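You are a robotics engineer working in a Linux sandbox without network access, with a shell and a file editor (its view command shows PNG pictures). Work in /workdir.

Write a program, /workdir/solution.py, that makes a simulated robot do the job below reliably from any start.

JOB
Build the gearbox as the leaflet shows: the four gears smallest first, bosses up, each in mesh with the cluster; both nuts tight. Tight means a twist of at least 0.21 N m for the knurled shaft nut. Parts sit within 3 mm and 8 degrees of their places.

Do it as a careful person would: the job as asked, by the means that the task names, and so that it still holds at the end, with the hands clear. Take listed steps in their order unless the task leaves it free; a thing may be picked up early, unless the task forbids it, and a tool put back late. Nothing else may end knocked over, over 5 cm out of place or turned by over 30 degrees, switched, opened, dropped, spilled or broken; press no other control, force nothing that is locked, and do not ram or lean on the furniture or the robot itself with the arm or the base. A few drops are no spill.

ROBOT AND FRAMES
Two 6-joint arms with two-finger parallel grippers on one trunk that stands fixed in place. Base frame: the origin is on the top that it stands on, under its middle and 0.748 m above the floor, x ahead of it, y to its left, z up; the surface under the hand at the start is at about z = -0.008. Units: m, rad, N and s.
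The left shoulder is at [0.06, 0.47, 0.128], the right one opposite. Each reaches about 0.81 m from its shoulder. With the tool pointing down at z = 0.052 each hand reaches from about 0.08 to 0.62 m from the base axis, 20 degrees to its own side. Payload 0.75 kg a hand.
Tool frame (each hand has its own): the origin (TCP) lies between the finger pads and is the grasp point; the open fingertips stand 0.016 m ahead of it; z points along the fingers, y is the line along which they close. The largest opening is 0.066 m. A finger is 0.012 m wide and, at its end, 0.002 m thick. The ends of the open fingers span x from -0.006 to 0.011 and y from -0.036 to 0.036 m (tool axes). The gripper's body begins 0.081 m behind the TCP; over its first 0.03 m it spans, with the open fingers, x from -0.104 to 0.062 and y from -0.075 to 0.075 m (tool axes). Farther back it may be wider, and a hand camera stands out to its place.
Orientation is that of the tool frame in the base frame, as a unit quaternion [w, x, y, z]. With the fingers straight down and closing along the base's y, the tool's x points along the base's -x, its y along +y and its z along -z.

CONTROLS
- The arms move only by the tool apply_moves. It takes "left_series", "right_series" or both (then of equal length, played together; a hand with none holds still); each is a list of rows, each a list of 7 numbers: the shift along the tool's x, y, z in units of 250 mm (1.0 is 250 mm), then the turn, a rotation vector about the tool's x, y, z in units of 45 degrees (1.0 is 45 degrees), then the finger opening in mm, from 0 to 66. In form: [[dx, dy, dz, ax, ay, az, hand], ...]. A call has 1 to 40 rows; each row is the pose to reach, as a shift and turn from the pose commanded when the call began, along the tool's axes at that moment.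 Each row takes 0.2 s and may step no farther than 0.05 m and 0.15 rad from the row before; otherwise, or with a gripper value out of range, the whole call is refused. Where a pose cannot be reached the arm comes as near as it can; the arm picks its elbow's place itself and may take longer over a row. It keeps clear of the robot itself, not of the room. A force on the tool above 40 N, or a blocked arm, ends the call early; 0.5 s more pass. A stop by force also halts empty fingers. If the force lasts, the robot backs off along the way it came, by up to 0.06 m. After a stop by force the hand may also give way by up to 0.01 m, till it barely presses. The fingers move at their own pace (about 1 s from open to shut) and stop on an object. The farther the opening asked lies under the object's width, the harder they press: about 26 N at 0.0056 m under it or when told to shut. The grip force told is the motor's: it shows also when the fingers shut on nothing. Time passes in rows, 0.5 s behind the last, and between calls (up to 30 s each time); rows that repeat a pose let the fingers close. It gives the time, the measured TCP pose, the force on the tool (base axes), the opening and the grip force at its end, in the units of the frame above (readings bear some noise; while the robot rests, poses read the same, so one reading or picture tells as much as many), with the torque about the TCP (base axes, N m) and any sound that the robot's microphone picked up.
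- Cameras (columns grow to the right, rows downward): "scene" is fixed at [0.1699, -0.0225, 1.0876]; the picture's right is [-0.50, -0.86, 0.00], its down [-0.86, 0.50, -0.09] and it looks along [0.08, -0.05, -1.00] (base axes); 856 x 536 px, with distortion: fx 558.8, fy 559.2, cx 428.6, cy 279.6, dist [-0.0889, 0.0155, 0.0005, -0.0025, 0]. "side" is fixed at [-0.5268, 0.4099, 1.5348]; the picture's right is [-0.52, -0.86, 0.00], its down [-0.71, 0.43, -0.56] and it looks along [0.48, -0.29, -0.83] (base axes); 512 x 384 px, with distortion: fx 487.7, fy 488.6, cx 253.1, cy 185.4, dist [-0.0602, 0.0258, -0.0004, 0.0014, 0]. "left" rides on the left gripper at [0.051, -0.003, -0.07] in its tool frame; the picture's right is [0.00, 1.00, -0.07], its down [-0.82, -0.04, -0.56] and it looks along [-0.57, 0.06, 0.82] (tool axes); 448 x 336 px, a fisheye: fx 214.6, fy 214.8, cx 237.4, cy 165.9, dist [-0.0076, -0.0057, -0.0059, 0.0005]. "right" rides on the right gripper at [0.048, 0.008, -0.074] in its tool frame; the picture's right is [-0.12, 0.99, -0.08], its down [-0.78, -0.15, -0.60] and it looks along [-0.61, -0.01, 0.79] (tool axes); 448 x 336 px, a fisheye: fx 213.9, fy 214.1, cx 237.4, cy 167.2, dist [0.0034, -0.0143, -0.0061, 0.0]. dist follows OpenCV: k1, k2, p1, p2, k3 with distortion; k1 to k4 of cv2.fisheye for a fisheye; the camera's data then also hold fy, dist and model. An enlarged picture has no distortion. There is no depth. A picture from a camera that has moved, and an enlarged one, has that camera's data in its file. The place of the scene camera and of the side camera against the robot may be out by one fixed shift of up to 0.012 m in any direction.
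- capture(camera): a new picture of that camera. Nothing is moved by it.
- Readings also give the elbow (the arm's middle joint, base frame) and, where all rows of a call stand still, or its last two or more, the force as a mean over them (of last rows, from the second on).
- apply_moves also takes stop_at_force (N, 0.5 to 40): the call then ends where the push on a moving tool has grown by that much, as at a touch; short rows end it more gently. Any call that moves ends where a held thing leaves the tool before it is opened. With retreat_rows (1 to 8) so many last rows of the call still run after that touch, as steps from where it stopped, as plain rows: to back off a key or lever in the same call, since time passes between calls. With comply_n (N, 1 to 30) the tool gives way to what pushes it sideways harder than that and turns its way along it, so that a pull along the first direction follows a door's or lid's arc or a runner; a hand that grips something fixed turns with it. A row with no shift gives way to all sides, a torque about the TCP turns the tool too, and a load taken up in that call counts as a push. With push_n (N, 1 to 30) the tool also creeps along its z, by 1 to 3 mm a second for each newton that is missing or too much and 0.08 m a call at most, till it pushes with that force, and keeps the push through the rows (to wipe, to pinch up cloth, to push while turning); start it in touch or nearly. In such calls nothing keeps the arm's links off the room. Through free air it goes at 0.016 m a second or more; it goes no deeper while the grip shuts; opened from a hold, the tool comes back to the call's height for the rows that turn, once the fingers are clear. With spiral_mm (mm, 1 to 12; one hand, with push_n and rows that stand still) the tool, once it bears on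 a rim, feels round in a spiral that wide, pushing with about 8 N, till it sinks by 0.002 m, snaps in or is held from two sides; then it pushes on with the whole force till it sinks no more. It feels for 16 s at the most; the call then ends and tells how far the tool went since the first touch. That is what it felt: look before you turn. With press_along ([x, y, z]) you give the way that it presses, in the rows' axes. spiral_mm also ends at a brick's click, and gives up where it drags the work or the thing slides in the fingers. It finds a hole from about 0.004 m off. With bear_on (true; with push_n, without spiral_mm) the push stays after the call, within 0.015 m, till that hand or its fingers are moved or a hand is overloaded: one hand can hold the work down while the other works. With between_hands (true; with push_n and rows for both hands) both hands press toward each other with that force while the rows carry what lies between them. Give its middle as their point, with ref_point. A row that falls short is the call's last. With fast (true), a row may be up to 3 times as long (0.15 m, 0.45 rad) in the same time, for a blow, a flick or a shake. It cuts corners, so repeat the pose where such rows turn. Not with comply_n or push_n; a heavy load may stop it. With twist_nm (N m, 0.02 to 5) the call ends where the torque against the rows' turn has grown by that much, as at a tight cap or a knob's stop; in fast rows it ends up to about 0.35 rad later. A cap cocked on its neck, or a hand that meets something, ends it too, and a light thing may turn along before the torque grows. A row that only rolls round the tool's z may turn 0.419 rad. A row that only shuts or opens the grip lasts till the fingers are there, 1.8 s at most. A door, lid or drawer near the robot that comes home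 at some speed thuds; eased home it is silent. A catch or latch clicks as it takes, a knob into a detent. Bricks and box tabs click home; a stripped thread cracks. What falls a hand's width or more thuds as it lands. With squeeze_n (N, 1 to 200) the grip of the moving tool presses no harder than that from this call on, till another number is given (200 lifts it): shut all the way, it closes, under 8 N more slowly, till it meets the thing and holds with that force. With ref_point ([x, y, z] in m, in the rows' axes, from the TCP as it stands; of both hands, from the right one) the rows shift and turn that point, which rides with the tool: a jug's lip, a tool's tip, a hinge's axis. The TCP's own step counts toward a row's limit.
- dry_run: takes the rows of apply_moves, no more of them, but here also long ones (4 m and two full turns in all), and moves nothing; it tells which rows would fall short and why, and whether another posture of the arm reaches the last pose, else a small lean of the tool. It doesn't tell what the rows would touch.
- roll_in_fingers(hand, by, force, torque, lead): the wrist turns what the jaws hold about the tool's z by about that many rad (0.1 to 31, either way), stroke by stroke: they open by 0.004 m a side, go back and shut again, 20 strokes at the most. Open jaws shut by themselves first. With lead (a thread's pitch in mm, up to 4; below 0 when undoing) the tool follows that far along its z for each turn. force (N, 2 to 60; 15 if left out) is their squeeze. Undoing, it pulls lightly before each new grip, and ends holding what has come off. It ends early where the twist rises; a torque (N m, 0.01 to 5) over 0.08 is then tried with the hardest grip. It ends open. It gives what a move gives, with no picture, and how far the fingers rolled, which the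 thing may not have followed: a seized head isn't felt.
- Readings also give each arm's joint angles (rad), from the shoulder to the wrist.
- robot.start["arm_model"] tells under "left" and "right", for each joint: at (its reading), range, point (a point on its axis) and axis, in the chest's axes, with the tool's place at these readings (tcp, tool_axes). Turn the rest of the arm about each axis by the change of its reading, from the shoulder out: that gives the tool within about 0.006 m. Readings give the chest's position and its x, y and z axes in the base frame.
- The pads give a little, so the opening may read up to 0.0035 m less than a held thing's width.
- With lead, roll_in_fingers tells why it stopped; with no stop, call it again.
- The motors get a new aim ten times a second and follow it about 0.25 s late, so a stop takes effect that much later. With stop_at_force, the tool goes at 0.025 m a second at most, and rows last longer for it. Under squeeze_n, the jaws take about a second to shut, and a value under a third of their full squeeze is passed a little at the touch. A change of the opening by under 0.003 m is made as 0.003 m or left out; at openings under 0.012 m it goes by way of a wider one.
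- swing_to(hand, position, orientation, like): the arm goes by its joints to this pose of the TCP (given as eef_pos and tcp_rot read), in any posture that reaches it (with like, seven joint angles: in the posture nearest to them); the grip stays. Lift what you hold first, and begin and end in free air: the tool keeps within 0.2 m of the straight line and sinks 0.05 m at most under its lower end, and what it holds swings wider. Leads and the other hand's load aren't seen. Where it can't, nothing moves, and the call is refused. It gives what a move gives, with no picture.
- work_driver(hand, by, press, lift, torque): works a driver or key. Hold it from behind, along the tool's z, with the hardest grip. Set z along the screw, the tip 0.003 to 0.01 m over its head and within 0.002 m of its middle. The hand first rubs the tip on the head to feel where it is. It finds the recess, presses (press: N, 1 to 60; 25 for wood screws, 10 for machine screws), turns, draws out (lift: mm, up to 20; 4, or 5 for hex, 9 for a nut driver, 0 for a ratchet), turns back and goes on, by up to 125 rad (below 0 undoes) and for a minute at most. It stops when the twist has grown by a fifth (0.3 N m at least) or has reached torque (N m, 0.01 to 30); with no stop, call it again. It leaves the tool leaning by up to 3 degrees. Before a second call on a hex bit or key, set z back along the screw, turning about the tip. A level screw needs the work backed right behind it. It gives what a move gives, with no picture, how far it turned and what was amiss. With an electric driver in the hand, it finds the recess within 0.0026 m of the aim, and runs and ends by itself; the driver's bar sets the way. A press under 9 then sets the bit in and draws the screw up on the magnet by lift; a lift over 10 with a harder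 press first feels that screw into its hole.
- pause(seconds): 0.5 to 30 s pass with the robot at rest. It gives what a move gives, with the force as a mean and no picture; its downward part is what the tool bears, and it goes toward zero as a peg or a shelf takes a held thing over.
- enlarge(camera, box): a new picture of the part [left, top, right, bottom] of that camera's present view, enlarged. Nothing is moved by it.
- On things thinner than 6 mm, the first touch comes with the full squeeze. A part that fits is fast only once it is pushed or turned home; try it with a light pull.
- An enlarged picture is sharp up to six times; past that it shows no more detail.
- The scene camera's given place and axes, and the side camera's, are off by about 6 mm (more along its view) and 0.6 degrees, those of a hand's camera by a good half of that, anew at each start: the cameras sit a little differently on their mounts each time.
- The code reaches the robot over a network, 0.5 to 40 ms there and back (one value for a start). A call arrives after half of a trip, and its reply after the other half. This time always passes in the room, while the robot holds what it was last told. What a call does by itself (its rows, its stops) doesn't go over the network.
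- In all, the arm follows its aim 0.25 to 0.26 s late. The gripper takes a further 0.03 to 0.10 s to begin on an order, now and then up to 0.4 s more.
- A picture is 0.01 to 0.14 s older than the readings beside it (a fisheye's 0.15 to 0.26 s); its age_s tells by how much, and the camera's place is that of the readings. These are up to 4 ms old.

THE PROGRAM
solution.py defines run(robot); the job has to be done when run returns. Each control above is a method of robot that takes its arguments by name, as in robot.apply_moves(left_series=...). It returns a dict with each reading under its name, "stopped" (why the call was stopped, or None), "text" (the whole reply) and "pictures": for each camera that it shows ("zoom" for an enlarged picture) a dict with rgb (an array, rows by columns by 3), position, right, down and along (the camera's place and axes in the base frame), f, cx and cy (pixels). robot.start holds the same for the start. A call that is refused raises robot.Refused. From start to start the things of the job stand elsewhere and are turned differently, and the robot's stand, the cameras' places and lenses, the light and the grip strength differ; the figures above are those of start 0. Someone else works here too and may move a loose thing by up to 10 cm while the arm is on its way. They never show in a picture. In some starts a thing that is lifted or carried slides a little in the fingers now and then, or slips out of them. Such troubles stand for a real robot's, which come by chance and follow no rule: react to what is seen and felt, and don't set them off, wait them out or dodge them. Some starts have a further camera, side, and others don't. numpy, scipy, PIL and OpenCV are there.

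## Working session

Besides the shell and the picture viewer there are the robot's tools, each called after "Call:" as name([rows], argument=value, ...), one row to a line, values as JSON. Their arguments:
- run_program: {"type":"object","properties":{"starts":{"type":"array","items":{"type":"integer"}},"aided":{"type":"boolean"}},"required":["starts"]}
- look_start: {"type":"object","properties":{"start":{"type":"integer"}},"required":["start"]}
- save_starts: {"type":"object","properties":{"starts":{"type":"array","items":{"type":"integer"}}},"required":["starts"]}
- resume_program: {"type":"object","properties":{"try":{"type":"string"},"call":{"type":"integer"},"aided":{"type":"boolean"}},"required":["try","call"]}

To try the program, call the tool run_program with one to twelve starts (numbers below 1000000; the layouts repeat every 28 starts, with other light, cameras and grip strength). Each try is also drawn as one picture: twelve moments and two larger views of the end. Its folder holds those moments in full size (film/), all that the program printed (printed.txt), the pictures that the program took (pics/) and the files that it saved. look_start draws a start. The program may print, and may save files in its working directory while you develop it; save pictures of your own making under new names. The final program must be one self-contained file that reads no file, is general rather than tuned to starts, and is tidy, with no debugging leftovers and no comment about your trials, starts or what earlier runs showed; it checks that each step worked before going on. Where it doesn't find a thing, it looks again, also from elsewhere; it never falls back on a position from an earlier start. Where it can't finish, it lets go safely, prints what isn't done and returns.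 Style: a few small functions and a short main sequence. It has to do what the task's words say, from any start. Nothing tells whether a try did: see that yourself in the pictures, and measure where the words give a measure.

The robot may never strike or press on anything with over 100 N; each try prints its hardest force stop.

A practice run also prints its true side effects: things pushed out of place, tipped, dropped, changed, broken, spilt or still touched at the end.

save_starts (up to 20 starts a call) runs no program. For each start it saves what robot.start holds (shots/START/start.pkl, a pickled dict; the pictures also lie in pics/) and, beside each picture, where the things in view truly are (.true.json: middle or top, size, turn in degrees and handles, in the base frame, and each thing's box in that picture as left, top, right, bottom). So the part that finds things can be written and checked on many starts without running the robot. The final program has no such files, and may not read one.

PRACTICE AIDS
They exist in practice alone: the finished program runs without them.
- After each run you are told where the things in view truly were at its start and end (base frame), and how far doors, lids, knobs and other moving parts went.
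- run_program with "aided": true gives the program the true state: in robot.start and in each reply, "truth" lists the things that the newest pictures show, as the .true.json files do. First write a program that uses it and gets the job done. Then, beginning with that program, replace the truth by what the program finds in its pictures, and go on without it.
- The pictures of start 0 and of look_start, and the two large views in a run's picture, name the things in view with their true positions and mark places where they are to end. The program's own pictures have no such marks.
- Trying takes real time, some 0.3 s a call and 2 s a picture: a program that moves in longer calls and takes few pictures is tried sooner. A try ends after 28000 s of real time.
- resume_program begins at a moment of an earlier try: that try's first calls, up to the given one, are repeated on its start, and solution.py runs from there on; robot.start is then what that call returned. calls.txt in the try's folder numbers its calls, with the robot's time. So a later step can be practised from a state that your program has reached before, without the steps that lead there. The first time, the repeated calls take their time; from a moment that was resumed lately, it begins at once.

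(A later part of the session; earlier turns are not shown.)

```bash
cd /workdir/dev && cat p4_plan.py; cat rec.py; cat exp10.py; cat resume.py; cat L
```

```text
# ---------------------------------------------------------------- the kit, and where its parts are

@dataclass(eq=False)
class Part:
    name: str
    shape: Shape
    shaft: float           # its place along the plate,
    seat: float            # the height of its seat
    holder: float = 0      # and of the holder it comes on, in nominal millimetres
    pose: np.ndarray = None
    lost_at: np.ndarray = None
    grip: object = None    # the grip that it was last held with
    tried: tuple = ()      # grips that did not get it up
    threaded: bool = False
    tight: bool = False

    def lose(self):
        self.pose, self.lost_at, self.threaded = None, self.pose, False


PLATE_MIDDLE, PLATE_HALF = (-2, 0, 0), (120, 69, 14)


def leaflet_order():
    return [Part('bronze washer', WASHER, THIN, 22, 35), Part('spacer collar', COLLAR, THICK, 22),
            Part('gear cluster', CLUSTER, THIN, 25), Part('smallest gear', gear(37), THICK, 36),
            Part('small gear', gear(41), THICK, 54), Part('large gear', gear(45), THICK, 72),
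            Part('largest gear', gear(48), THICK, 90), Part('black shim', SHIM, THICK, 108, 35),
            Part('bridge', BRIDGE, 0, 111), Part('first nut', NUT, THICK, 123), Part('second nut', NUT, THIN, 123)]


def distances(mask, cell):
    """Signed distance from the marked cells of a map."""
    outside, inside = (cv2.distanceTransform(np.uint8(side), cv2.DIST_L2, 5) for side in (~mask, mask))
    return (outside - inside) * cell


def beside(points, bodies):
    """The level distance from each point to each body."""
    return norm(points[..., None, :2] - bodies[:, :2], axis=-1) - bodies[:, 2]


class Kit:
    """The base plate, the parts and what else is on the bench. unit is the length of a nominal millimetre."""
    CELL = 3

    def __init__(self, bench):
        self.bench, self.parts, self.unit = bench, leaflet_order(), MM
        self.plate, self.holder, self.first_colour = None, None, bench.colour

    def on_shaft(self, shaft, height):
        return self.plate @ frame(np.array([shaft, 0, height]) * self.unit)

    def search_bench(self, view, shape, unit, height, pitch):
        low, high = np.array(self.bench.LOW), np.array(self.bench.HIGH)
        plane = frame([*(low + high) / 2, self.bench.z + height * unit])
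        yaws = [0] if shape.round else np.arange(0, np.pi, 2 * pitch / (shape.radius * MM))
        return Search(view, shape, unit, plane, (high - low) / 2 - 0.07, pitch, yaws)

    def spot_plate(self):
        finds = [(self.search_bench(self.bench.view, PLATE, unit, 0, 4 * MM).best(), unit)
                 for unit in np.arange(0.91, 1.05, 0.03) * MM]
        sighting, unit = max(finds, key=lambda find: find[0].score)
        self.plate, growth = fit_edges([self.bench.view], LANDMARKS * unit, sighting.pose,
                                       [3 * MM, 3 * MM, 0, 0, 0, 2 * DEG, 0.02])
        self.unit = unit * growth
        log('plate', sighting.score, self.plate[:3, 3] * 1e3, heading(self.plate[:3, 0]) / DEG, self.unit)  #D

    def measure_plate(self, views):
        """Finds out which shaft is the thick one, the kit's size and the exact place of the plate."""
        ways_round = self.plate, self.plate @ frame((-4.4 * self.unit, 0, 0), UP * np.pi)
        finds = [(search_together(views, SHAFTS, unit, plate, 8 * MM, 0.6 * MM).best(), unit)
                 for plate, unit in product(ways_round, self.unit * np.arange(0.94, 1.05, 0.006))]
        sighting, unit = max(finds, key=lambda find: find[0].score)
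        if sighting.score < 0.15:
            raise Setback('the shafts are not to be seen')
        self.plate, growth = fit_edges(views, LANDMARKS * unit, sighting.pose, [MM, MM, 0.1 * MM, 0, 0, DEG, 0.005])
        self.unit = unit * growth
        log('shafts', np.round(np.reshape([f[0].score for f in finds], (2, -1)).max(1) * 100), f'{unit * 1e3:.3f} {self.unit * 1e3:.3f}', self.plate[:3, 3] * 1e3, gap(sighting.pose, self.plate) * 1e3)  #D

    def spot(self, part, views, heights, decoys=()):
        """The best match for a part in some views: not on a decoy or a sure part, and best near where it was lost."""
        finds = []
        taken = [(other.pose, other.shape, 0.8 * (other.shape.small and not other.threaded))
                 for other in self.parts if other.pose is not None]
        taken += [(self.on_shaft(THICK, 95), COLLAR, 0)] + [(decoy, part.shape, 0) for decoy in decoys]
        for view, height in product(views, heights):
            search, weight = self.search_bench(view, part.shape, self.unit, height, MM), 1 - height / 1000
            for pose, shape, doubt in taken:
                apart = search.apart(pose, shape.height)
                weight = weight * np.select([apart < 10 * MM, apart < shape.radius * self.unit], [0.8 * doubt, 0.8], 1)
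            if part.lost_at is not None:
                weight = weight * np.where(search.apart(part.lost_at, 0) < 0.13, 1, 0.7)
            elif height == part.holder > 0:
                weight = weight * np.where(self.holder is None or search.apart(self.holder, 3) < 60 * MM, 1.4, 0.9)
            finds.append(search.best(weight))
        return best_of(finds)

    def spot_parts(self):
        """Looks for all the parts in the scene picture, the big and unmistakable ones first."""
        for part in sorted(self.parts, key=lambda part: -round(part.shape.radius)):
            sighting = self.spot(part, [self.bench.view], {0, part.holder})
            part.pose = sighting.pose if sighting.score > 0.52 else None
            if part.holder and self.holder is None:
                self.holder = part.pose
            log('spot', part.name, f'{sighting.score:.2f}', sighting.pose[:3, 3] * 1e3)  #D

    def claim(self, part):
        """Any other loose part that was thought to lie where this one does has to be looked for again."""
        for other in self.parts:
            loose = other is not part and other.pose is not None and not other.threaded
            if loose and norm(gap(other.pose, part.pose)[:2]) < 15 * MM:
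                other.pose = None

    def map_clutter(self):
        """Maps how far each place is from what is neither bare wood nor a part, and from big things like the leaflet.

        Bare wood is a stretch without steps in colour, seams aside, in which the hand cameras have matched the grain.
        """
        cell, every = self.CELL * MM, np.s_[::self.CELL, ::self.CELL]
        seamless = cv2.morphologyEx(blur(self.bench.colour, 0.7), cv2.MORPH_CLOSE, np.ones((7, 7)))
        steps = cv2.morphologyEx(seamless, cv2.MORPH_GRADIENT, np.ones((5, 5))).max(2) > 0.16
        count, stretches = cv2.connectedComponents(np.uint8(distances((steps | ~self.bench.seen)[every], cell) > 7 * MM))
        matched = np.bincount(self.read_map(stretches, self.bench.wood), minlength=count)
        bare = (matched > 10 + 0.003 * np.bincount(stretches.ravel()))[stretches] & (stretches > 0)
        self.spots, self.steps = self.bench.grid[every], steps[every]
        clutter = (distances(~bare, cell) < -13 * MM) & (beside(self.spots, self.bodies(self.parts)).min(-1) > 3 * MM)
        self.to_clutter = distances(clutter, cell) - 4 * MM
        cores = (self.to_clutter < -60 * MM) & (norm(self.spots - self.plate[:3, 3], axis=2) > 0.13)
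        self.to_tall = np.maximum(distances(cores, cell) - 85 * MM, self.to_clutter)

    def newcomers(self, part):
        """Places near where a part was lost at which something unknown has turned up since the first picture."""
        change = blur(self.bench.colour - self.first_colour, 1)[::self.CELL, ::self.CELL]
        changed = norm(change - np.median(change, (0, 1)), axis=2) > 0.2
        unknown = self.steps & (beside(self.spots, self.bodies(self.parts)).min(-1) > 12 * MM)
        novelty = blur(np.float32(changed & unknown & (abs(self.spots[..., 1]) < 0.55)), part.shape.radius / 5)
        novelty /= 1 + norm(self.spots - part.lost_at[:3, 3], axis=2) / 0.4
        if self.holder is not None:
            novelty[norm(self.spots - self.holder[:3, 3], axis=2) < 85 * MM] /= 2
        for _ in range(3):
            place = self.spots[np.unravel_index(novelty.argmax(), novelty.shape)]
            log('  newcomer', f'{novelty.max():.2f}', place * 1e3)  #D
            if novelty.max() > 0.2:
                yield place
            novelty *= norm(self.spots - place, axis=2) > 2 * part.shape.radius * MM

    def bodies(self, parts):
        """Rows of x, y, radius and top for the shafts and some parts; a toothed one is a wheel and a hub."""
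        posts = [(self.on_shaft(shaft, 0), 8, STUD_TOP) for shaft in (THIN, THICK)]
        for pose, shape in ((part.pose, part.shape) for part in parts if part.pose is not None):
            posts += [(pose, 25 if shape.teeth else shape.radius, shape.height)]
            posts += [(pose, shape.radius, height) for height in shape.teeth[:1]]
        return np.array([(*pose[:2, 3], radius * self.unit, pose[2, 3] + height * self.unit)
                         for pose, radius, height in posts])

    def around(self, part):
        return self.bodies(other for other in self.parts if other is not part)

    def built_before(self, part):
        earlier = self.parts[:self.parts.index(part)]
        return self.bodies(replace(other, pose=self.on_shaft(other.shaft, other.seat)) for other in earlier)

    def read_map(self, values, points):
        cells = np.round((points[..., :2] - self.bench.LOW) / (self.CELL * MM)).astype(int)
        return values[tuple(np.moveaxis(np.clip(cells, 0, np.array(values.shape) - 1), -1, 0))]

    def to_plate(self, points):
        return (abs(apply(inv(self.plate), points) / self.unit - PLATE_MIDDLE) - PLATE_HALF).max(-1).min() * self.unit

    def crowding(self, points, bodies):
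        """A cost for points of the hand that come near known bodies, low clutter or tall things."""
        known = min(np.maximum(beside(points, bodies), points[:, None, 2] - bodies[:, 3]).min(), to_trunk(points))
        plate, height = self.to_plate(points), points[:, 2] - self.bench.z
        low = np.clip(6 * MM - np.maximum(self.read_map(self.to_clutter, points), height - 55 * MM), 0, 12 * MM).mean()
        tall = (self.read_map(self.to_tall, points) + 0.2 * height).min()
        return (3 * max(0, 15 * MM - known) + 4 * max(0, 8 * MM - plate) + 4 * low + max(0, 15 * MM - tall) / 2) / MM


# ---------------------------------------------------------------- choosing an arm and a grip

LEANS = [(tilt * DEG, 0) for tilt in range(-30, 31, 10)]
SKEWED_LEANS = [(tilt * DEG, skew * DEG) for tilt, skew in product((-30, 0, 30), (-40, -25, 25, 40))]
STEEPEST = -35 * DEG, 40 * DEG
HOVER = 45 * MM
RELAY_COST = 25


@dataclass
class Grip:
    """How an arm holds a part: the angles of pointing_down, the skew of the pads to flat sides, and the awkwardness."""
    arm: Arm
    tilt: float
    skew: float
    yaw: float = 0.0
    cost: float = np.inf

    def tool(self, kit, shape, pose):
        """A nut is held on the axis of the wrist, anything else in the middle of the pads or at their lower corner."""
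        yaw = self.yaw if shape.round else self.yaw + wrap(heading(pose[:3, 0]) + self.skew - self.yaw, np.pi)
        across = 0.7 * MM if shape is NUT else np.interp(self.tilt / DEG, (-20, 0, 20), (0.5, 2.5, 5.5)) * MM
        standing = frame(pose[:3, 3], np.cross(UP, pose[:3, 2]))
        return standing @ pointing_down(UP * shape.tips * kit.unit, yaw, self.tilt) @ frame((-across, 0, -FINGERTIP))

    def righting(self, shape, pose):
        """By how much the tilt can be changed to turn a fallen part upright."""
        forward = np.sign(np.cos(self.yaw - heading(pose[:3, 0])))
        return np.clip(self.tilt + forward * shape.slant, *STEEPEST) - self.tilt

    def opening(self, kit, shape):
        return WIDE_OPEN if self.skew else shape.width * kit.unit + 14 * MM


def easiest(grips):
    return sorted((grip for grip in grips if grip.cost < np.inf), key=lambda grip: grip.cost)


def best_grip(kit, hold, part, pose, rise, bodies):
    """A hold, turned to the yaw at which it best takes a part at a pose and can also raise it from there."""
    arm, grips = hold.arm, []
    bearing = heading(pose[:3, 3] - arm.shoulder)
    aligned = heading(pose[:3, 0]) + hold.skew
    yaws = bearing + np.arange(-135, 136, 15) * DEG if part.shape.round else (aligned, aligned + np.pi)
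    hand = hand_points(hold.opening(kit, part.shape))
    for grip in (replace(hold, yaw=yaw) for yaw in yaws):
        tool, roll = grip.tool(kit, part.shape, pose), abs(wrap(grip.yaw - bearing))
        stretch = max(arm.stretch(tool), arm.stretch(raised(tool, rise)))
        if stretch < 0.985 and roll < 155 * DEG and 0.25 < arm.wrist_bend(tool) < 2.1:
            strain = 20 * abs(grip.tilt) + 100 * abs(grip.skew) + 2 * roll
            strain += np.interp(stretch, (0.92, 0.955, 0.985), (0, 5, 28))
            strain += 200 * max(0, min(part.shape.slant - 30 * DEG, 75 * DEG) - abs(grip.righting(part.shape, pose)))
            failures = sum(old.arm is arm and abs(wrap(old.yaw - grip.yaw)) < 25 * DEG for old in part.tried)
            grip.cost = kit.crowding(apply(tool, hand), bodies) + strain + 8 * failures * (pose is part.pose)
            grips.append(grip)
    for (margin, risk), grip in product(((13 * MM, 0), (3 * MM, 40)), easiest(grips)):
        if arm.clears_itself(grip.tool(kit, part.shape, pose), margin):
            return replace(grip, cost=grip.cost + risk)
    return replace(hold, cost=np.inf)


def holds_of(arms, shape):
    more = SKEWED_LEANS if shape is BRIDGE else [(tilt, 0) for tilt in STEEPEST if shape.slant]
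    return [Grip(arm, *lean) for arm, lean in product(arms, LEANS + more)]


def bench_grip(kit, hold, part, pose, obstacles=Kit.around):
    return best_grip(kit, hold, part, pose, HOVER + 10 * MM, obstacles(kit, part))


def easiest_take(kit, arms, part, obstacles):
    grips = (bench_grip(kit, hold, part, part.pose, obstacles) for hold in holds_of(arms, part.shape))
    return min(grips, key=lambda grip: grip.cost)


def lowest_hold(part):
    """How far down its shaft a part can be carried before the stud meets the palm, in nominal millimetres."""
    return max(part.seat, STUD_TOP - 89 - part.shape.tips)


def shaft_grip(kit, hold, part):
    if hold.skew or hold.tilt < 0 or hold.tilt and part.shape is NUT:
        return replace(hold, cost=np.inf)
    other_shafts = kit.bodies([])[[part.shaft != THIN, part.shaft != THICK]]
    rise = (STUD_TOP + 15 - lowest_hold(part)) * kit.unit
    return best_grip(kit, hold, part, kit.on_shaft(part.shaft, lowest_hold(part)), rise, other_shafts)


def free_spots(kit, part, arm):
    """Bare places on the bench that have room for a part, and how much room."""
    spots = kit.spots[::7, ::7].reshape(-1, 3)
    room = np.minimum(kit.read_map(kit.to_clutter, spots), beside(spots, kit.around(part)).min(1))
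    room -= part.shape.radius * kit.unit
    usable = (room > 5 * MM) & (abs(spots[:, 0] - 0.27) < 0.2) & (norm(spots[:, :2], axis=1) > NEAR_TRUNK + 10 * MM)
    usable &= norm((abs(spots) - abs(arm.shoulder))[:, :2], axis=1) > NEAR_FOOT + 10 * MM
    return spots[usable], room[usable]


def relays(kit, part, takes, mounts):
    """Plans in which a part is set down and gripped anew, by the same hand or by the other."""
    spots, room = free_spots(kit, part, takes[0].arm)
    tightness = np.maximum(0, 25 - room / MM)
    reach = np.max([norm(spots - grips[0].arm.shoulder, axis=1) for grips in (takes, mounts)], axis=0)
    for index in np.argsort(np.maximum(reach, 0.45) + 4 * MM * tightness)[:25]:
        spot = frame(spots[index], UP * heading(kit.plate[:3, 0]))
        onward = min(bench_grip(kit, mount, part, spot).cost + mount.cost for mount in mounts)
        for take in takes[:5]:
            leave = bench_grip(kit, take, part, spot)
            yield take.cost + leave.cost + tightness[index] + RELAY_COST + onward, take, leave, spot


def plan(kit, arms, part):
    """The grip to take a part with, the grip to deliver it with, and a spot if it has to be set down on the way."""
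    holds = holds_of(arms, part.shape)
    takes = [bench_grip(kit, hold, part, part.pose) for hold in holds]
    mounts = [shaft_grip(kit, hold, part) for hold in holds]
    plans = [(take.cost + mount.cost, take, mount, None) for take, mount in zip(takes, mounts)]
    if easiest(takes) and easiest(mounts) and min(entry[0] for entry in plans) > RELAY_COST:
        plans += relays(kit, part, easiest(takes), easiest(mounts))
    cost, take, deliver, spot = min(plans, key=lambda entry: entry[0])
    log('plan', part.name, f'{cost:.0f} ({take.cost:.0f} {deliver.cost:.0f})', take.arm.side, np.array([take.tilt, take.skew, take.yaw, deliver.yaw]) / DEG, None if spot is None else spot[:2, 3] * 1e3)  #D
    if cost == np.inf:
        raise Setback('it is out of reach')
    return take, deliver, spot


def way_aside(kit, part):
    """The grip, the part and a near, free spot at which a held part can be set down."""
    arm = part.grip.arm
    spots, room = free_spots(kit, part, arm)
    way = norm(spots - arm.pose[:3, 3], axis=1) + norm(spots - arm.shoulder, axis=1)
    poses = [frame(spot, UP * yaw_of(arm.pose)) for spot in spots[np.argsort(way - 4 * np.minimum(room, 25 * MM))[:25]]]
    return min(((bench_grip(kit, part.grip, part, pose), part, pose) for pose in poses), key=lambda way: way[0].cost)

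# ---- development recorder ----
import pickle as _pk, time as _tm, os as _os
np.set_printoptions(precision=1, suppress=True, linewidth=200)
_log = open('log.txt', 'w'); _state = {}
def log(*a): print(f"[{_state['rec'].n:3d}]" if _state else '', *a, file=_log, flush=True)
def shot(name, view, edges, size=360):
    """Overlay picture, and the view's pose for offline work."""
    _os.makedirs('ov', exist_ok=True); n = _state['rec'].n
    p = view.project(edges.mean(1)); k = size / max(view.size)
    im = cv2.resize(view.colour, None, fx=k * 2, fy=k * 2, interpolation=cv2.INTER_CUBIC).clip(0, 255).astype(np.uint8)
    for q in np.clip((p + .5) * k * 2 - .5, -99, 9999): cv2.circle(im, tuple((q * 16).astype(int).tolist()), 16, (0, 255, 0), -1, cv2.LINE_AA, 4)
    cv2.imwrite(f'ov/{n:04d}_{name}.jpg', im[..., ::-1])
    with open('views.pkl', 'ab') as f: _pk.dump((n, name, view.pose), f)
    return ''
def checkpoint(name, kit, arms):
    log('=====', name, _state['rec'].clock)
    plain = lambda o: {k: v for k, v in o.__dict__.items() if isinstance(v, (float, int, bool, str, type(None))) or isinstance(v, np.ndarray) and v.size < 5e5}
    with open('state.pkl', 'ab') as f: _pk.dump((_state['rec'].n, name, plain(kit), plain(kit.bench), [plain(p) for p in kit.parts], [plain(a) for a in arms]), f)
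class Rec:
    def __init__(s, robot):
        s._r, s.start, s.Refused, s.n, s.clock = robot, robot.start, robot.Refused, 0, 0
        s._f = open('calls.pkl', 'wb'); s._dump('start', {}, robot.start, 0); _state['rec'] = s
    def _dump(s, name, kw, r, dt):
        r = dict(r); r['pictures'] = {c: {k: v for k, v in p.items() if k != 'rgb'} for c, p in r.get('pictures', {}).items()}
        _pk.dump((s.n, name, kw, r, dt), s._f); s._f.flush()
    def __getattr__(s, name):
        def call(**kw):
            t = _tm.time(); s.n += 1
            try: r = getattr(s._r, name)(**kw)
            except s.Refused as e:
                s._dump(name, kw, {'refused': str(e)}, 0); log('REFUSED', name, e); raise
            s._dump(name, kw, r, _tm.time() - t); s.last = r; s.clock = r.get('clock', s.clock)
            odd = {k: v for k, v in r.items() if v is not None and not k.startswith(('left_', 'right_', 'left joints', 'right joints', 'chest', 'text', 'pict', 'truth', 'clock', 'taken')) and 'times' not in k and not k.startswith(('stops so', 'stopped in'))}
            if odd and name != 'dry_run': log('   ..', name, odd)
            return r
        return call


def run(robot):
    robot = Rec(robot)
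    bench = Bench(robot)
    arms = left, right = Arm(robot, 'left', bench), Arm(robot, 'right', bench)
    left.other, right.other = right, left
    kit = survey(bench, arms); checkpoint('survey', kit, arms)
    real_sink, count = sink, {}
    def test_sink(arm, held, seat, goal, shape):
        k = count[shape] = count.get(shape, 0) + 1
        move, state = arm.move, {'on': True}
        def crooked(*goals, **kw):
            state['on'] &= len(goals) == 1
            move(*[frame(level_way(k * 2.4 + heading(seat[:3, 3] - arm.shoulder) - 2.4) * 2.4 * MM * state['on']) @ g for g in goals], **kw)
        arm.move = crooked
        try:
            ok = real_sink(arm, held, seat, goal if k > 4 else max(goal, 72 * kit.unit), shape)
        finally:
            del arm.move
        log('RESULT', k, ok)
        if ok and k <= 4:
            arm.move(raised(seat, 130 * kit.unit) @ inv(held))
            raise StopIteration
        return ok
    real_thread = thread_on
    def test_thread(*a):
        while True:
            try: return real_thread(*a)
            except StopIteration: pass
    globals().update(sink=test_sink, thread_on=test_thread)
    for part in kit.parts[:3]:
        checkpoint(part.name, kit, arms)
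        try: persevere(advance, kit, arms, part)
        except Setback as e: print(e)
    for arm in arms: arm.park()

def restore(robot, folder, name):
    import pickle
    from PIL import Image
    folder = '/workdir/runs/' + folder
    first = pickle.load(open(folder + '/calls.pkl', 'rb'))[3]
    for c, p in first['pictures'].items():
        p['rgb'] = np.array(Image.open(f'{folder}/pics/000_{c}.png').convert('RGB'))
    now, robot.start = robot.start, first
    f = open(folder + '/state.pkl', 'rb')
    while True:
        n, nm, K, B, P, A = pickle.load(f)
        if nm == name: break
    bench = Bench(robot); bench.__dict__.update(B)
    arms = [Arm(robot, side, bench) for side in ('left', 'right')]
    arms[0].other, arms[1].other = arms[::-1]
    bench.colour = None; kit = Kit(bench); kit.__dict__.update(K); kit.spots = level_grid(bench.LOW, bench.HIGH, bench.z, MM)[::3, ::3]
    for p, d in zip(kit.parts, P): p.__dict__.update({k: v for k, v in d.items() if k in ('pose', 'tight')})
    now = robot.pause(seconds=0.5)
    for a, d in zip(arms, A):
        a.__dict__.update(d); a.note(now); a.opening = 0 if now[f'{a.side}_finger_force'] > 5 else a.width
        a.parked = abs(a.pose[1, 3]) > 0.65
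    return kit, arms
#!/bin/bash
# L run from to [width]
awk -v a=$2 -v b=$3 '{n=substr($0,2,index($0,"]")-2)+0; if(n>=a&&n<=b)print}' /workdir/runs/$1/log.txt | cut -c1-${4:-150}
```

```bash
cd /workdir/runs && ls -d 033* && for r in 033*; do echo "== $r"; awk '/===== bronze/{p=1} /===== smallest/{p=0} p' $r/log.txt | grep -E "=====|plan|held|plate |sink|hop|SETBACK|descend" | cut -c1-100 | head -60 | awk '/descend/{d=$0; next} {if(d!=""&&$0~/sink/)print d; d=""; print}' | head -34; done 2>&1 | head -230
```

```text
033_start31
033_start32
033_start53
033_start54
033_start55
033_start67
033_start76
033_start79
== 033_start31
[132] ===== bronze washer 155.0
[132] plan bronze washer 14 (7 7) left [ 10.    0.  -98.3 -66.6] None
[144]   held 0.65 w -0.9 [ 0.4  0.8 -0.5] 
[146]   plate [ 0.8  0.4 -0.2] 
[147]    descend 0 [-0.2  0.7 -1.2]
[148]   sink 96 [-0.5 -0.2 93.1] 
[149]   sink 75 [ 0.2 -1.2 73.7] 
[150]   sink 56 [-0.1 -1.4 54.9] 
[151]   sink 37 [ 0.2 -1.3 36. ] 
[152]   sink 27 [-0.1 -1.2 25.6] 
[157]   plate [ 0.6 -0.  -0.4] 
[159] ===== spacer collar 224.1
[159] plan spacer collar 34 (1 2) left [  0.    0.   -5.6 -80.2] [153. -65.]
[174] plan spacer collar 6 (0 6) right [ 0.   0.  77.1 61.2] None
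[186]   held 0.66 w -0.7 [ 0.3  0.4 -2.2] 
[188]   plate [ 0.7 -0.1 -0.1] 
[189]    descend 0 [-0.7 -0.5 -1. ]
[190]   sink 96 [-0.5  0.  94.5] 
[191]   sink 77 [-0.1  0.1 75.9] 
[192]   sink 58 [-0.1 -0.  56.2] 
[193]   sink 38 [ 0.  -0.1 36.2] 
[194]   sink 19 [-0.3 -0.4 18.3] 
[199]   plate [-0.2 -0.5 -0.6] 
[201] ===== gear cluster 295.5
[201] plan gear cluster 14 (7 7) left [ 20.    0.  -61.1 -66.6] None
[213]   held 0.64 w -0.9 [ 0.1  0.5  0.2 -0.1 -0.4] 
[215]   plate [ 0.8  0.3 -0.1] 
[218]    descend 1 [-0.6  0.6 -1.5]
[219]   sink 94 [-0.  -0.7 91.1] 
[220]   sink 73 [ 1.  -4.  88.2] caught
[221]   hop [-1.   1.4 78.5]
[222]   sink 60 [-0.2 -0.6 60.7] 
[223]   sink 43 [ 0.  -0.4 39.9] 
[224]   sink 22 [-0.  -0.7 20.3] 
== 033_start32
[272] ===== bronze washer 157.1
[279] plan bronze washer 15 (8 7) left [ 10.    0.  -92.4 -66.8] None
[290]   held 0.57 w -3.2 [0.9 1.  1.8] 
[292]   plate [-0.3  0.  -0.5] 
[295]    descend 1 [-0.4 -0.5 -0.5]
[296]   sink 99 [ -0.   -2.  101.7] 
[297]   sink 84 [ 0.5 -2.1 89.3] 
[298]   sink 71 [ 0.7 -1.1 74.8] 
[299]   sink 57 [ 0.9 -1.  61.3] 
[300]   sink 43 [ 0.8 -1.1 46.1] 
[301]   sink 28 [ 0.7 -1.  32.3] 
[306]   plate [-0.1 -0.3 -0.3] 
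[308] ===== spacer collar 226.3
[308] plan spacer collar 19 (5 15) left [ 10.    0.  -94.8  35.5] None
[321]   held 0.54 w -1.3 [-0.9  1.1 -0.8] 
[323]   plate [-0.6  0.1 -1.1] 
[324]    descend 0 [-0.3 -0.4  1. ]
[325]   sink 98 [ 0.8 -0.9 99.2] 
[326]   sink 81 [ 1.2 -1.8 87. ] 
[327]   sink 69 [ 0.8 -1.8 85.7] caught
[328]   hop [-0.8 -1.3 85.7]
[329]   sink 68 [-0.5 -1.8 84.9] caught
[330]   hop [-0.4 -1.6 85. ]
[331]   sink 67 [-0.3 -1.7 84.8] caught
[332]   hop [-1.6 -0.5 84.4]
[333]   sink 66 [-2.3 -0.3 77.7] caught
[334]   hop [-1.3 -1.2 76.7]
[335]   sink 59 [-1.2 -1.1 70. ] caught
[336]   hop [-1.3 -0.7 69.9]
[337]   sink 52 [-1.4 -0.5 67.4] caught
[338]   hop [-1.6 -0.4 67.5]
[339]   sink 49 [-1.2 -0.6 67. ] caught
[340]   hop [-1.5 -0.3 67.4]
[341]   sink 49 [-1.2 -0.6 67. ] caught
== 033_start53
[197] ===== bronze washer 155.1
[197] plan bronze washer 8 (3 5) left [  0.    0.  -82.9 -66.2] None
[211]   held 0.68 w -1.4 [-0.1  1.1  1.6] 
[213]   plate [ 0.2 -0.1 -0.5] 
[216]    descend 1 [-0.1  0.8 -0.3]
[217]   sink 94 [ 0.2 -0.7 94.8] 
[218]   sink 77 [ 0.5 -0.4 74.5] 
[219]   sink 56 [ 0.9 -1.1 54.3] 
[220]   sink 36 [ 0.6 -0.6 34.9] 
[221]   sink 26 [ 0.3 -0.4 25.1] 
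[226]   plate [ 0.6 -0.3  0.5] 
[228] ===== spacer collar 232.4
[228] plan spacer collar 4 (0 4) right [ 0.   0.  76.2 63.6] None
[246]   held 0.58 w -1.1 [-0.6  0.6  0.8] 
[248]   plate [ 0.1 -0.3 -0.7] 
[253]    descend 2 [-0.5 -0.1 -1.6]
[254]   sink 96 [ 0.3 -0.2 95.7] 
[255]   sink 78 [ 0.1  0.  77.6] 
[256]   sink 60 [ 0.1 -0.2 59.4] 
[257]   sink 41 [ 0.1  0.5 42.1] 
[258]   sink 24 [-0.   0.2 25. ] 
[259]   sink 19 [-0.1  0.1 18.8] 
[264]   plate [ 0.5 -0.4  0.5] 
[266] ===== gear cluster 286.7
[266] plan gear cluster 8 (3 4) left [ 10.    0.  -85.9 -66.2] None
[278]   held 0.63 w -1.1 [-0.8  0.7  2.1 -0.1 -0.7] 
[280]   plate [ 0.1 -0.2 -1. ] 
[285]    descend 2 [-0.1  0.5 -1.6]
[286]   sink 93 [-0.6  0.3 90.5] 
[287]   sink 73 [ 0.8 -3.2 89.6] caught
[288]   hop [-0.4  0.1 89.4]
[289]   sink 71 [ 2.  -5.3 88.7] caught
[290]   hop [ 0.5 -1.4 88.6]
[291]   sink 71 [ 2.1 -4.5 88.8] caught
== 033_start54
[282] ===== bronze washer 152.9
[282] plan bronze washer 14 (7 7) left [ 10.    0.  -78.9 -63.1] None
[294]   held 0.52 w -1.2 [-1.1  0.4  0. ] 
[296]   plate [ 1.1 -0.8  0.5] 
[297]    descend 0 [-0.1 -0.2  0.4]
[298]   sink 96 [ 1.6  0.3 95.5] 
[299]   sink 77 [ 1.1  0.3 76.8] 
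[300]   sink 59 [ 1.2  0.2 59.1] 
[301]   sink 41 [ 1.3  0.2 42.1] 
[302]   sink 27 [ 1.5 -0.2 26.2] 
[307]   plate [ 0.9 -0.6  0.3] 
[309] ===== spacer collar 229.1
[324] plan spacer collar 11 (4 7) right [10.   0.  99.  61.5] None
[337]   held 0.50 w -1.0 [-0.6  0.6  1.1] 
[339]   plate [ 0.4 -0.1 -0.1] 
[340]    descend 0 [-0.2 -0.1 -0.1]
[341]   sink 96 [ 0.   0.3 95.7] 
[342]   sink 78 [-0.2  0.3 78. ] 
[343]   sink 60 [-0.7  0.  60.2] 
[344]   sink 42 [-0.9 -0.1 43.1] 
[345]   sink 25 [-0.8 -0.  24.7] 
[346]   sink 19 [-0.9 -0.1 19.6] 
[351]   plate [ 0.4 -0.6  0.2] 
[353] ===== gear cluster 277.1
[353] plan gear cluster 9 (3 6) left [ 10.    0.  -60.5 -63.1] None
[365]   held 0.65 w -0.7 [ 0.2 -0.1 -1.7 -0.2 -0.6] 
[367]   plate [ 0.8 -1.1 -0.5] 
[368]    descend 0 [-0.4 -0.3 -1.5]
[369]   sink 95 [-0.3 -0.2 96.8] 
[370]   sink 79 [ 0.4 -1.1 90.9] caught
[371]   hop [-0.5  0.7 88.4]
[372]   sink 70 [-0.   0.1 70.9] 
[373]   sink 53 [ 0.5 -0.  58.5] 
[374]   sink 41 [ 0.3 -0.  44.9] 
== 033_start55
[316] ===== bronze washer 153.7
[316] plan bronze washer 23 (10 12) left [ 20.    0.  -78.3 -71.1] None
[328]   held 0.59 w -1.5 [1.3 1.  0.7] 
[330]   plate [ 1.5 -0.   0.6] 
[331]    descend 0 [ 0.5  0.3 -1.2]
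[332]   sink 97 [ -1.   -2.2 105.9] caught
[333]    .. apply_moves {'stopped': 'stopped in row 4 (left hand): the held thing left the tool; the
[333] SETBACK stopped in row 4 (left hand): the held thing left the tool; the comman [array([252.6, 
[335] SETBACK stopped in row 4 (left hand): the force on the tool passed its limit a [array([252.6, 
[337] SETBACK stopped in row 3 (left hand): the force on the tool passed its limit a [array([252.9, 
[339] SETBACK stopped in row 4 (left hand): the force on the tool passed its limit a [array([252.7, 
[341] SETBACK stopped in row 3 (left hand): the force on the tool passed its limit a [array([252.7, 
[343] SETBACK stopped in row 3 (left hand): the force on the tool passed its limit a [array([252.4, 
[345] SETBACK stopped in row 4 (left hand): the force on the tool passed its limit a [array([252.4, 
[347] SETBACK stopped in row 3 (left hand): the force on the tool passed its limit a [array([252.4, 
[349] SETBACK stopped in row 3 (left hand): the force on the tool passed its limit a [array([252.4, 
[351] SETBACK stopped in row 3 (left hand): the force on the tool passed its limit a [array([252.3, 
[353] SETBACK stopped in row 4 (left hand): the force on the tool passed its limit a [array([252. , 
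[355] SETBACK stopped in row 4 (left hand): the force on the tool passed its limit a [array([251.8, 
[357] SETBACK stopped in row 3 (left hand): the force on the tool passed its limit a [array([251.8, 
[359] SETBACK stopped in row 3 (left hand): the force on the tool passed its limit a [array([251.8, 
[361] SETBACK stopped in row 3 (left hand): the force on the tool passed its limit a [array([251.8, 
[363] SETBACK stopped in row 3 (left hand): the force on the tool passed its limit a [array([251.8, 
[365] SETBACK stopped in row 3 (left hand): the force on the tool passed its limit a [array([251.8, 
[367] SETBACK stopped in row 3 (left hand): the force on the tool passed its limit a [array([251.8, 
[369] SETBACK stopped in row 3 (left hand): the force on the tool passed its limit a [array([251.8, 
[371] SETBACK stopped in row 4 (left hand): the force on the tool passed its limit a [array([251.8, 
[373] SETBACK stopped in row 4 (left hand): the force on the tool passed its limit a [array([251.8, 
[375] SETBACK stopped in row 3 (left hand): the force on the tool passed its limit a [array([251.8, 
[377] SETBACK stopped in row 4 (left hand): the force on the tool passed its limit a [array([251.7, 
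[379] SETBACK stopped in row 3 (left hand): the force on the tool passed its limit a [array([251.7, 
[381] SETBACK stopped in row 4 (left hand): the force on the tool passed its limit a [array([251.7, 
== 033_start67
[484] ===== bronze washer 246.8
[484] plan bronze washer 12 (2 10) left [   0.     0.  -108.   -72.4] None
[487] SETBACK it is not where it was seen [array([173.7, 241.9,  86.4])]
[522] plan bronze washer 13 (3 10) left [  0.    0.  -70.7 -72.4] None
[535]   held 0.69 w -1.3 [-0.1  0.5 -1. ] 
[537]   plate [ 0.7 -1.3  0.1] 
[542]    descend 2 [ 0.5 -0.2  1.6]
[543]   sink 95 [-0.7  0.  95. ] 
[544]   sink 77 [ 0.3 -0.2 79.2] 
[545]   sink 61 [ 0.1 -0.1 63.1] 
[546]   sink 45 [ 0.2 -0.2 45.2] 
[547]   sink 27 [ 0.2 -0.3 28. ] 
[552]   plate [ 0.3 -1.2  0.3] 
[554] ===== spacer collar 350.8
[567] plan spacer collar 10 (0 10) right [ 0.   0.  30.5 72. ] None
[581]   held 0.64 w -1.2 [ 1.1  0.6 -2.5] 
[583]   plate [ 0.1  0.1 -0.2] 
[594]    descend 5 [ 0.1 -0.6  0.7]
[595]   sink 96 [-0.1  0.7 95.7] 
[596]   sink 78 [-0.2  0.5 78.3] 
[597]   sink 60 [-0.1  0.6 61.1] 
[598]   sink 43 [-0.4  0.4 43.6] 
[599]   sink 26 [-0.1  0.6 26.2] 
[600]   sink 19 [-0.3  0.7 20.2] 
[605]   plate [ 0.3 -0.6  0.4] 
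[607] ===== gear cluster 408.7
[607] plan gear cluster 3 (0 3) left [  0.    0.  -87.9 -72.4] None
[621]   held 0.64 w -0.8 [-0.1  0.2  2.9 -0.2 -0.6] 
[623]   plate [-0.1 -1.  -1.4] 
[628]    descend 2 [-0.3  0.6  0.1]
[629]   sink 94 [-0.   1.7 91.9] 
[630]   sink 74 [ 0.4  1.1 83.5] caught
[631]   hop [ 0.2  0.4 77.4]
[632]   sink 59 [ 0.7  0.3 59.4] 
== 033_start76
[298] ===== bronze washer 154.0
[298] plan bronze washer 21 (10 11) left [ 20.    0.  -75.  -66.9] None
[310]   held 0.57 w -1.3 [0.8 0.9 0.3] 
[312]   plate [ 0.9 -0.5  0.2] 
[323]    descend 5 [ 0.3  0.1 -1.5]
[324]   sink 99 [  0.4  -1.2 100.2] 
[325]   sink 82 [ 1.3 -1.4 83.6] 
[326]   sink 66 [ 1.  -1.1 69.3] 
[327]   sink 51 [ 0.7 -1.2 54.7] 
[328]   sink 37 [ 0.7 -1.3 41.7] 
[329]   sink 27 [ 0.5 -1.2 31.4] 
[334]   plate [ 0.5 -0.7  0.1] 
[336] ===== spacer collar 245.7
[336] plan spacer collar 10 (3 7) right [10.   0.  77.1 56.9] None
[340] SETBACK it is not where it was seen [array([ 142.2, -107.8,   60.4])]
[368] plan spacer collar 11 (5 7) right [ 10.    0.  113.9  56.9] None
[379]   held 0.51 w -1.0 [0.8 0.6 0.5] 
[381]   plate [0.2 0.3 0. ] 
[386]    descend 2 [-0.2 -0.2  1.2]
[387]   sink 96 [ 0.3  0.6 96.6] 
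[388]   sink 79 [ 0.2  0.7 82.1] 
```

```bash
cd /workdir/dev && cat exp11.py exp12.py; cat q29.py
```

```text
def run(robot):
    robot = Rec(robot)
    bench = Bench(robot)
    arms = left, right = Arm(robot, 'left', bench), Arm(robot, 'right', bench)
    left.other, right.other = right, left
    for arm, place, tilt in ((left, (0.25, -0.03, 0.24), 20), (right, (0.27, -0.1, 0.24), 0)):
        bearing = heading(place - arm.shoulder); b = level_way(bearing); T = np.array([b, np.cross(UP, b), UP])
        home = pointing_down(place, bearing, tilt * DEG)
        def down(): return -UP @ arm.chain(arm.joints)[0][:3, :3]
        def axis(): return np.cross(UP, b) @ arm.chain(arm.joints)[0][:3, :3]
        tests = {
            'rows12': lambda: arm.play([np.r_[down() * d * MM, 0, 0, 0] for d in (6, 12, 12)]),
            'rows3': lambda: arm.play([np.r_[down() * d * MM, 0, 0, 0] for d in (3, 3)]),
            'rows1': lambda: arm.play([np.r_[down() * d * MM, 0, 0, 0] for d in (1, 1)]),
            'many12': lambda: arm.play([np.r_[down() * d * MM, 0, 0, 0] for d in np.arange(1, 25) / 2]),
            'force12': lambda: arm.play([np.r_[down() * d * MM, 0, 0, 0] for d in (6, 12, 12)], stop_at_force=40),
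            'ref': lambda: arm.play([np.r_[0, 0, 0, axis() * d] for d in (.012, .024, .024)], ref_point=(-0.5 * b @ arm.chain(arm.joints)[0][:3, :3]).tolist()),
            'push': lambda: arm.play(np.zeros((2, 6)), push_n=1, press_along=down().tolist()),
        }
        for name, test in tests.items():
            D = []
            try:
                for rep in range(3):
                    arm.travel(raised(home, 25 * MM)); arm.move(home)
                    for k in range(5):
                        p = arm.pose; c = robot.clock; test(); D.append(T @ gap(p, arm.pose)[:3] * 1e3)
                        if name == 'push': log(D[-1], robot.clock - c, robot.last['text'][:200].replace('\n', ' '))
                        if arm.pose[2, 3] < 0.2: break
            except robot.Refused: pass
            if D: log(arm.side, name, len(D), np.round(np.mean(D, 0), 2).tolist(), np.round(np.std(D, 0), 2).tolist())


def run(robot):
    robot = Rec(robot)
    bench = Bench(robot)
    arms = left, right = Arm(robot, 'left', bench), Arm(robot, 'right', bench)
    left.other, right.other = right, left
    for arm, place, tilt in ((left, (0.25, -0.05, 0.2), 20), (right, (0.27, -0.1, 0.2), 0)):
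        bearing = heading(place - arm.shoulder); b = level_way(bearing); T = np.array([b, np.cross(UP, b), UP])
        home = pointing_down(place, bearing, tilt * DEG)
        arm.travel(raised(home, 25 * MM)); arm.move(home)
        for way in ([0, 0, -15], [0, 10, -15], [0, 0, -2]):
            way = np.r_[way, 0, 0, 0] * MM
            log(arm.side, way * 1e3)
            for rep in range(12):
                arm.play([way / 2, way, way]); arm.play([-way / 2, -way, -way])
                log(T @ gap(home, arm.pose)[:3] * 1e3, np.round(arm.joints * 1e3, 1).tolist())
import re,sys,glob
for f in sorted(glob.glob('/workdir/runs/'+sys.argv[1]+'*/log.txt')):
    print('#####',f.split('/')[-2]); o=[]
    for l in open(f):
        n=l[1:l.index(']')].strip(); t=l[l.index(']')+1:].strip(); nums=lambda s:[float(x) for x in re.findall(r'-?\d+\.\d*',s)]
        if t.startswith(('plan','held','=====')):
            if o: print(re.sub(' +',' ',' '.join(o)))
            o=[]
        if t.startswith('plan'): print(n,re.sub(r' \d+ \(.*\)','',t[:t.index('[')])+'t%d'%nums(t[t.index('['):])[0],'' if 'None' in t else 'relay')
        if t.startswith('held'): o=[f"   @{n} {t[5:]}"]
        if t.startswith('sink') and 'caught' in t: o.append('%.0f'%nums(t)[2])
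        if t.startswith('SETBACK'): o.append('SB:'+('left tool' if 'left the tool' in t else t[8:28]))
        if t.startswith('RESULT'): o.append(t[9:])
        if t.startswith('seat'): o.append('seat%.1f'%nums(t)[3])
        if t.startswith('pinch'): o.append('pinch')
    print(' '.join(o))
```

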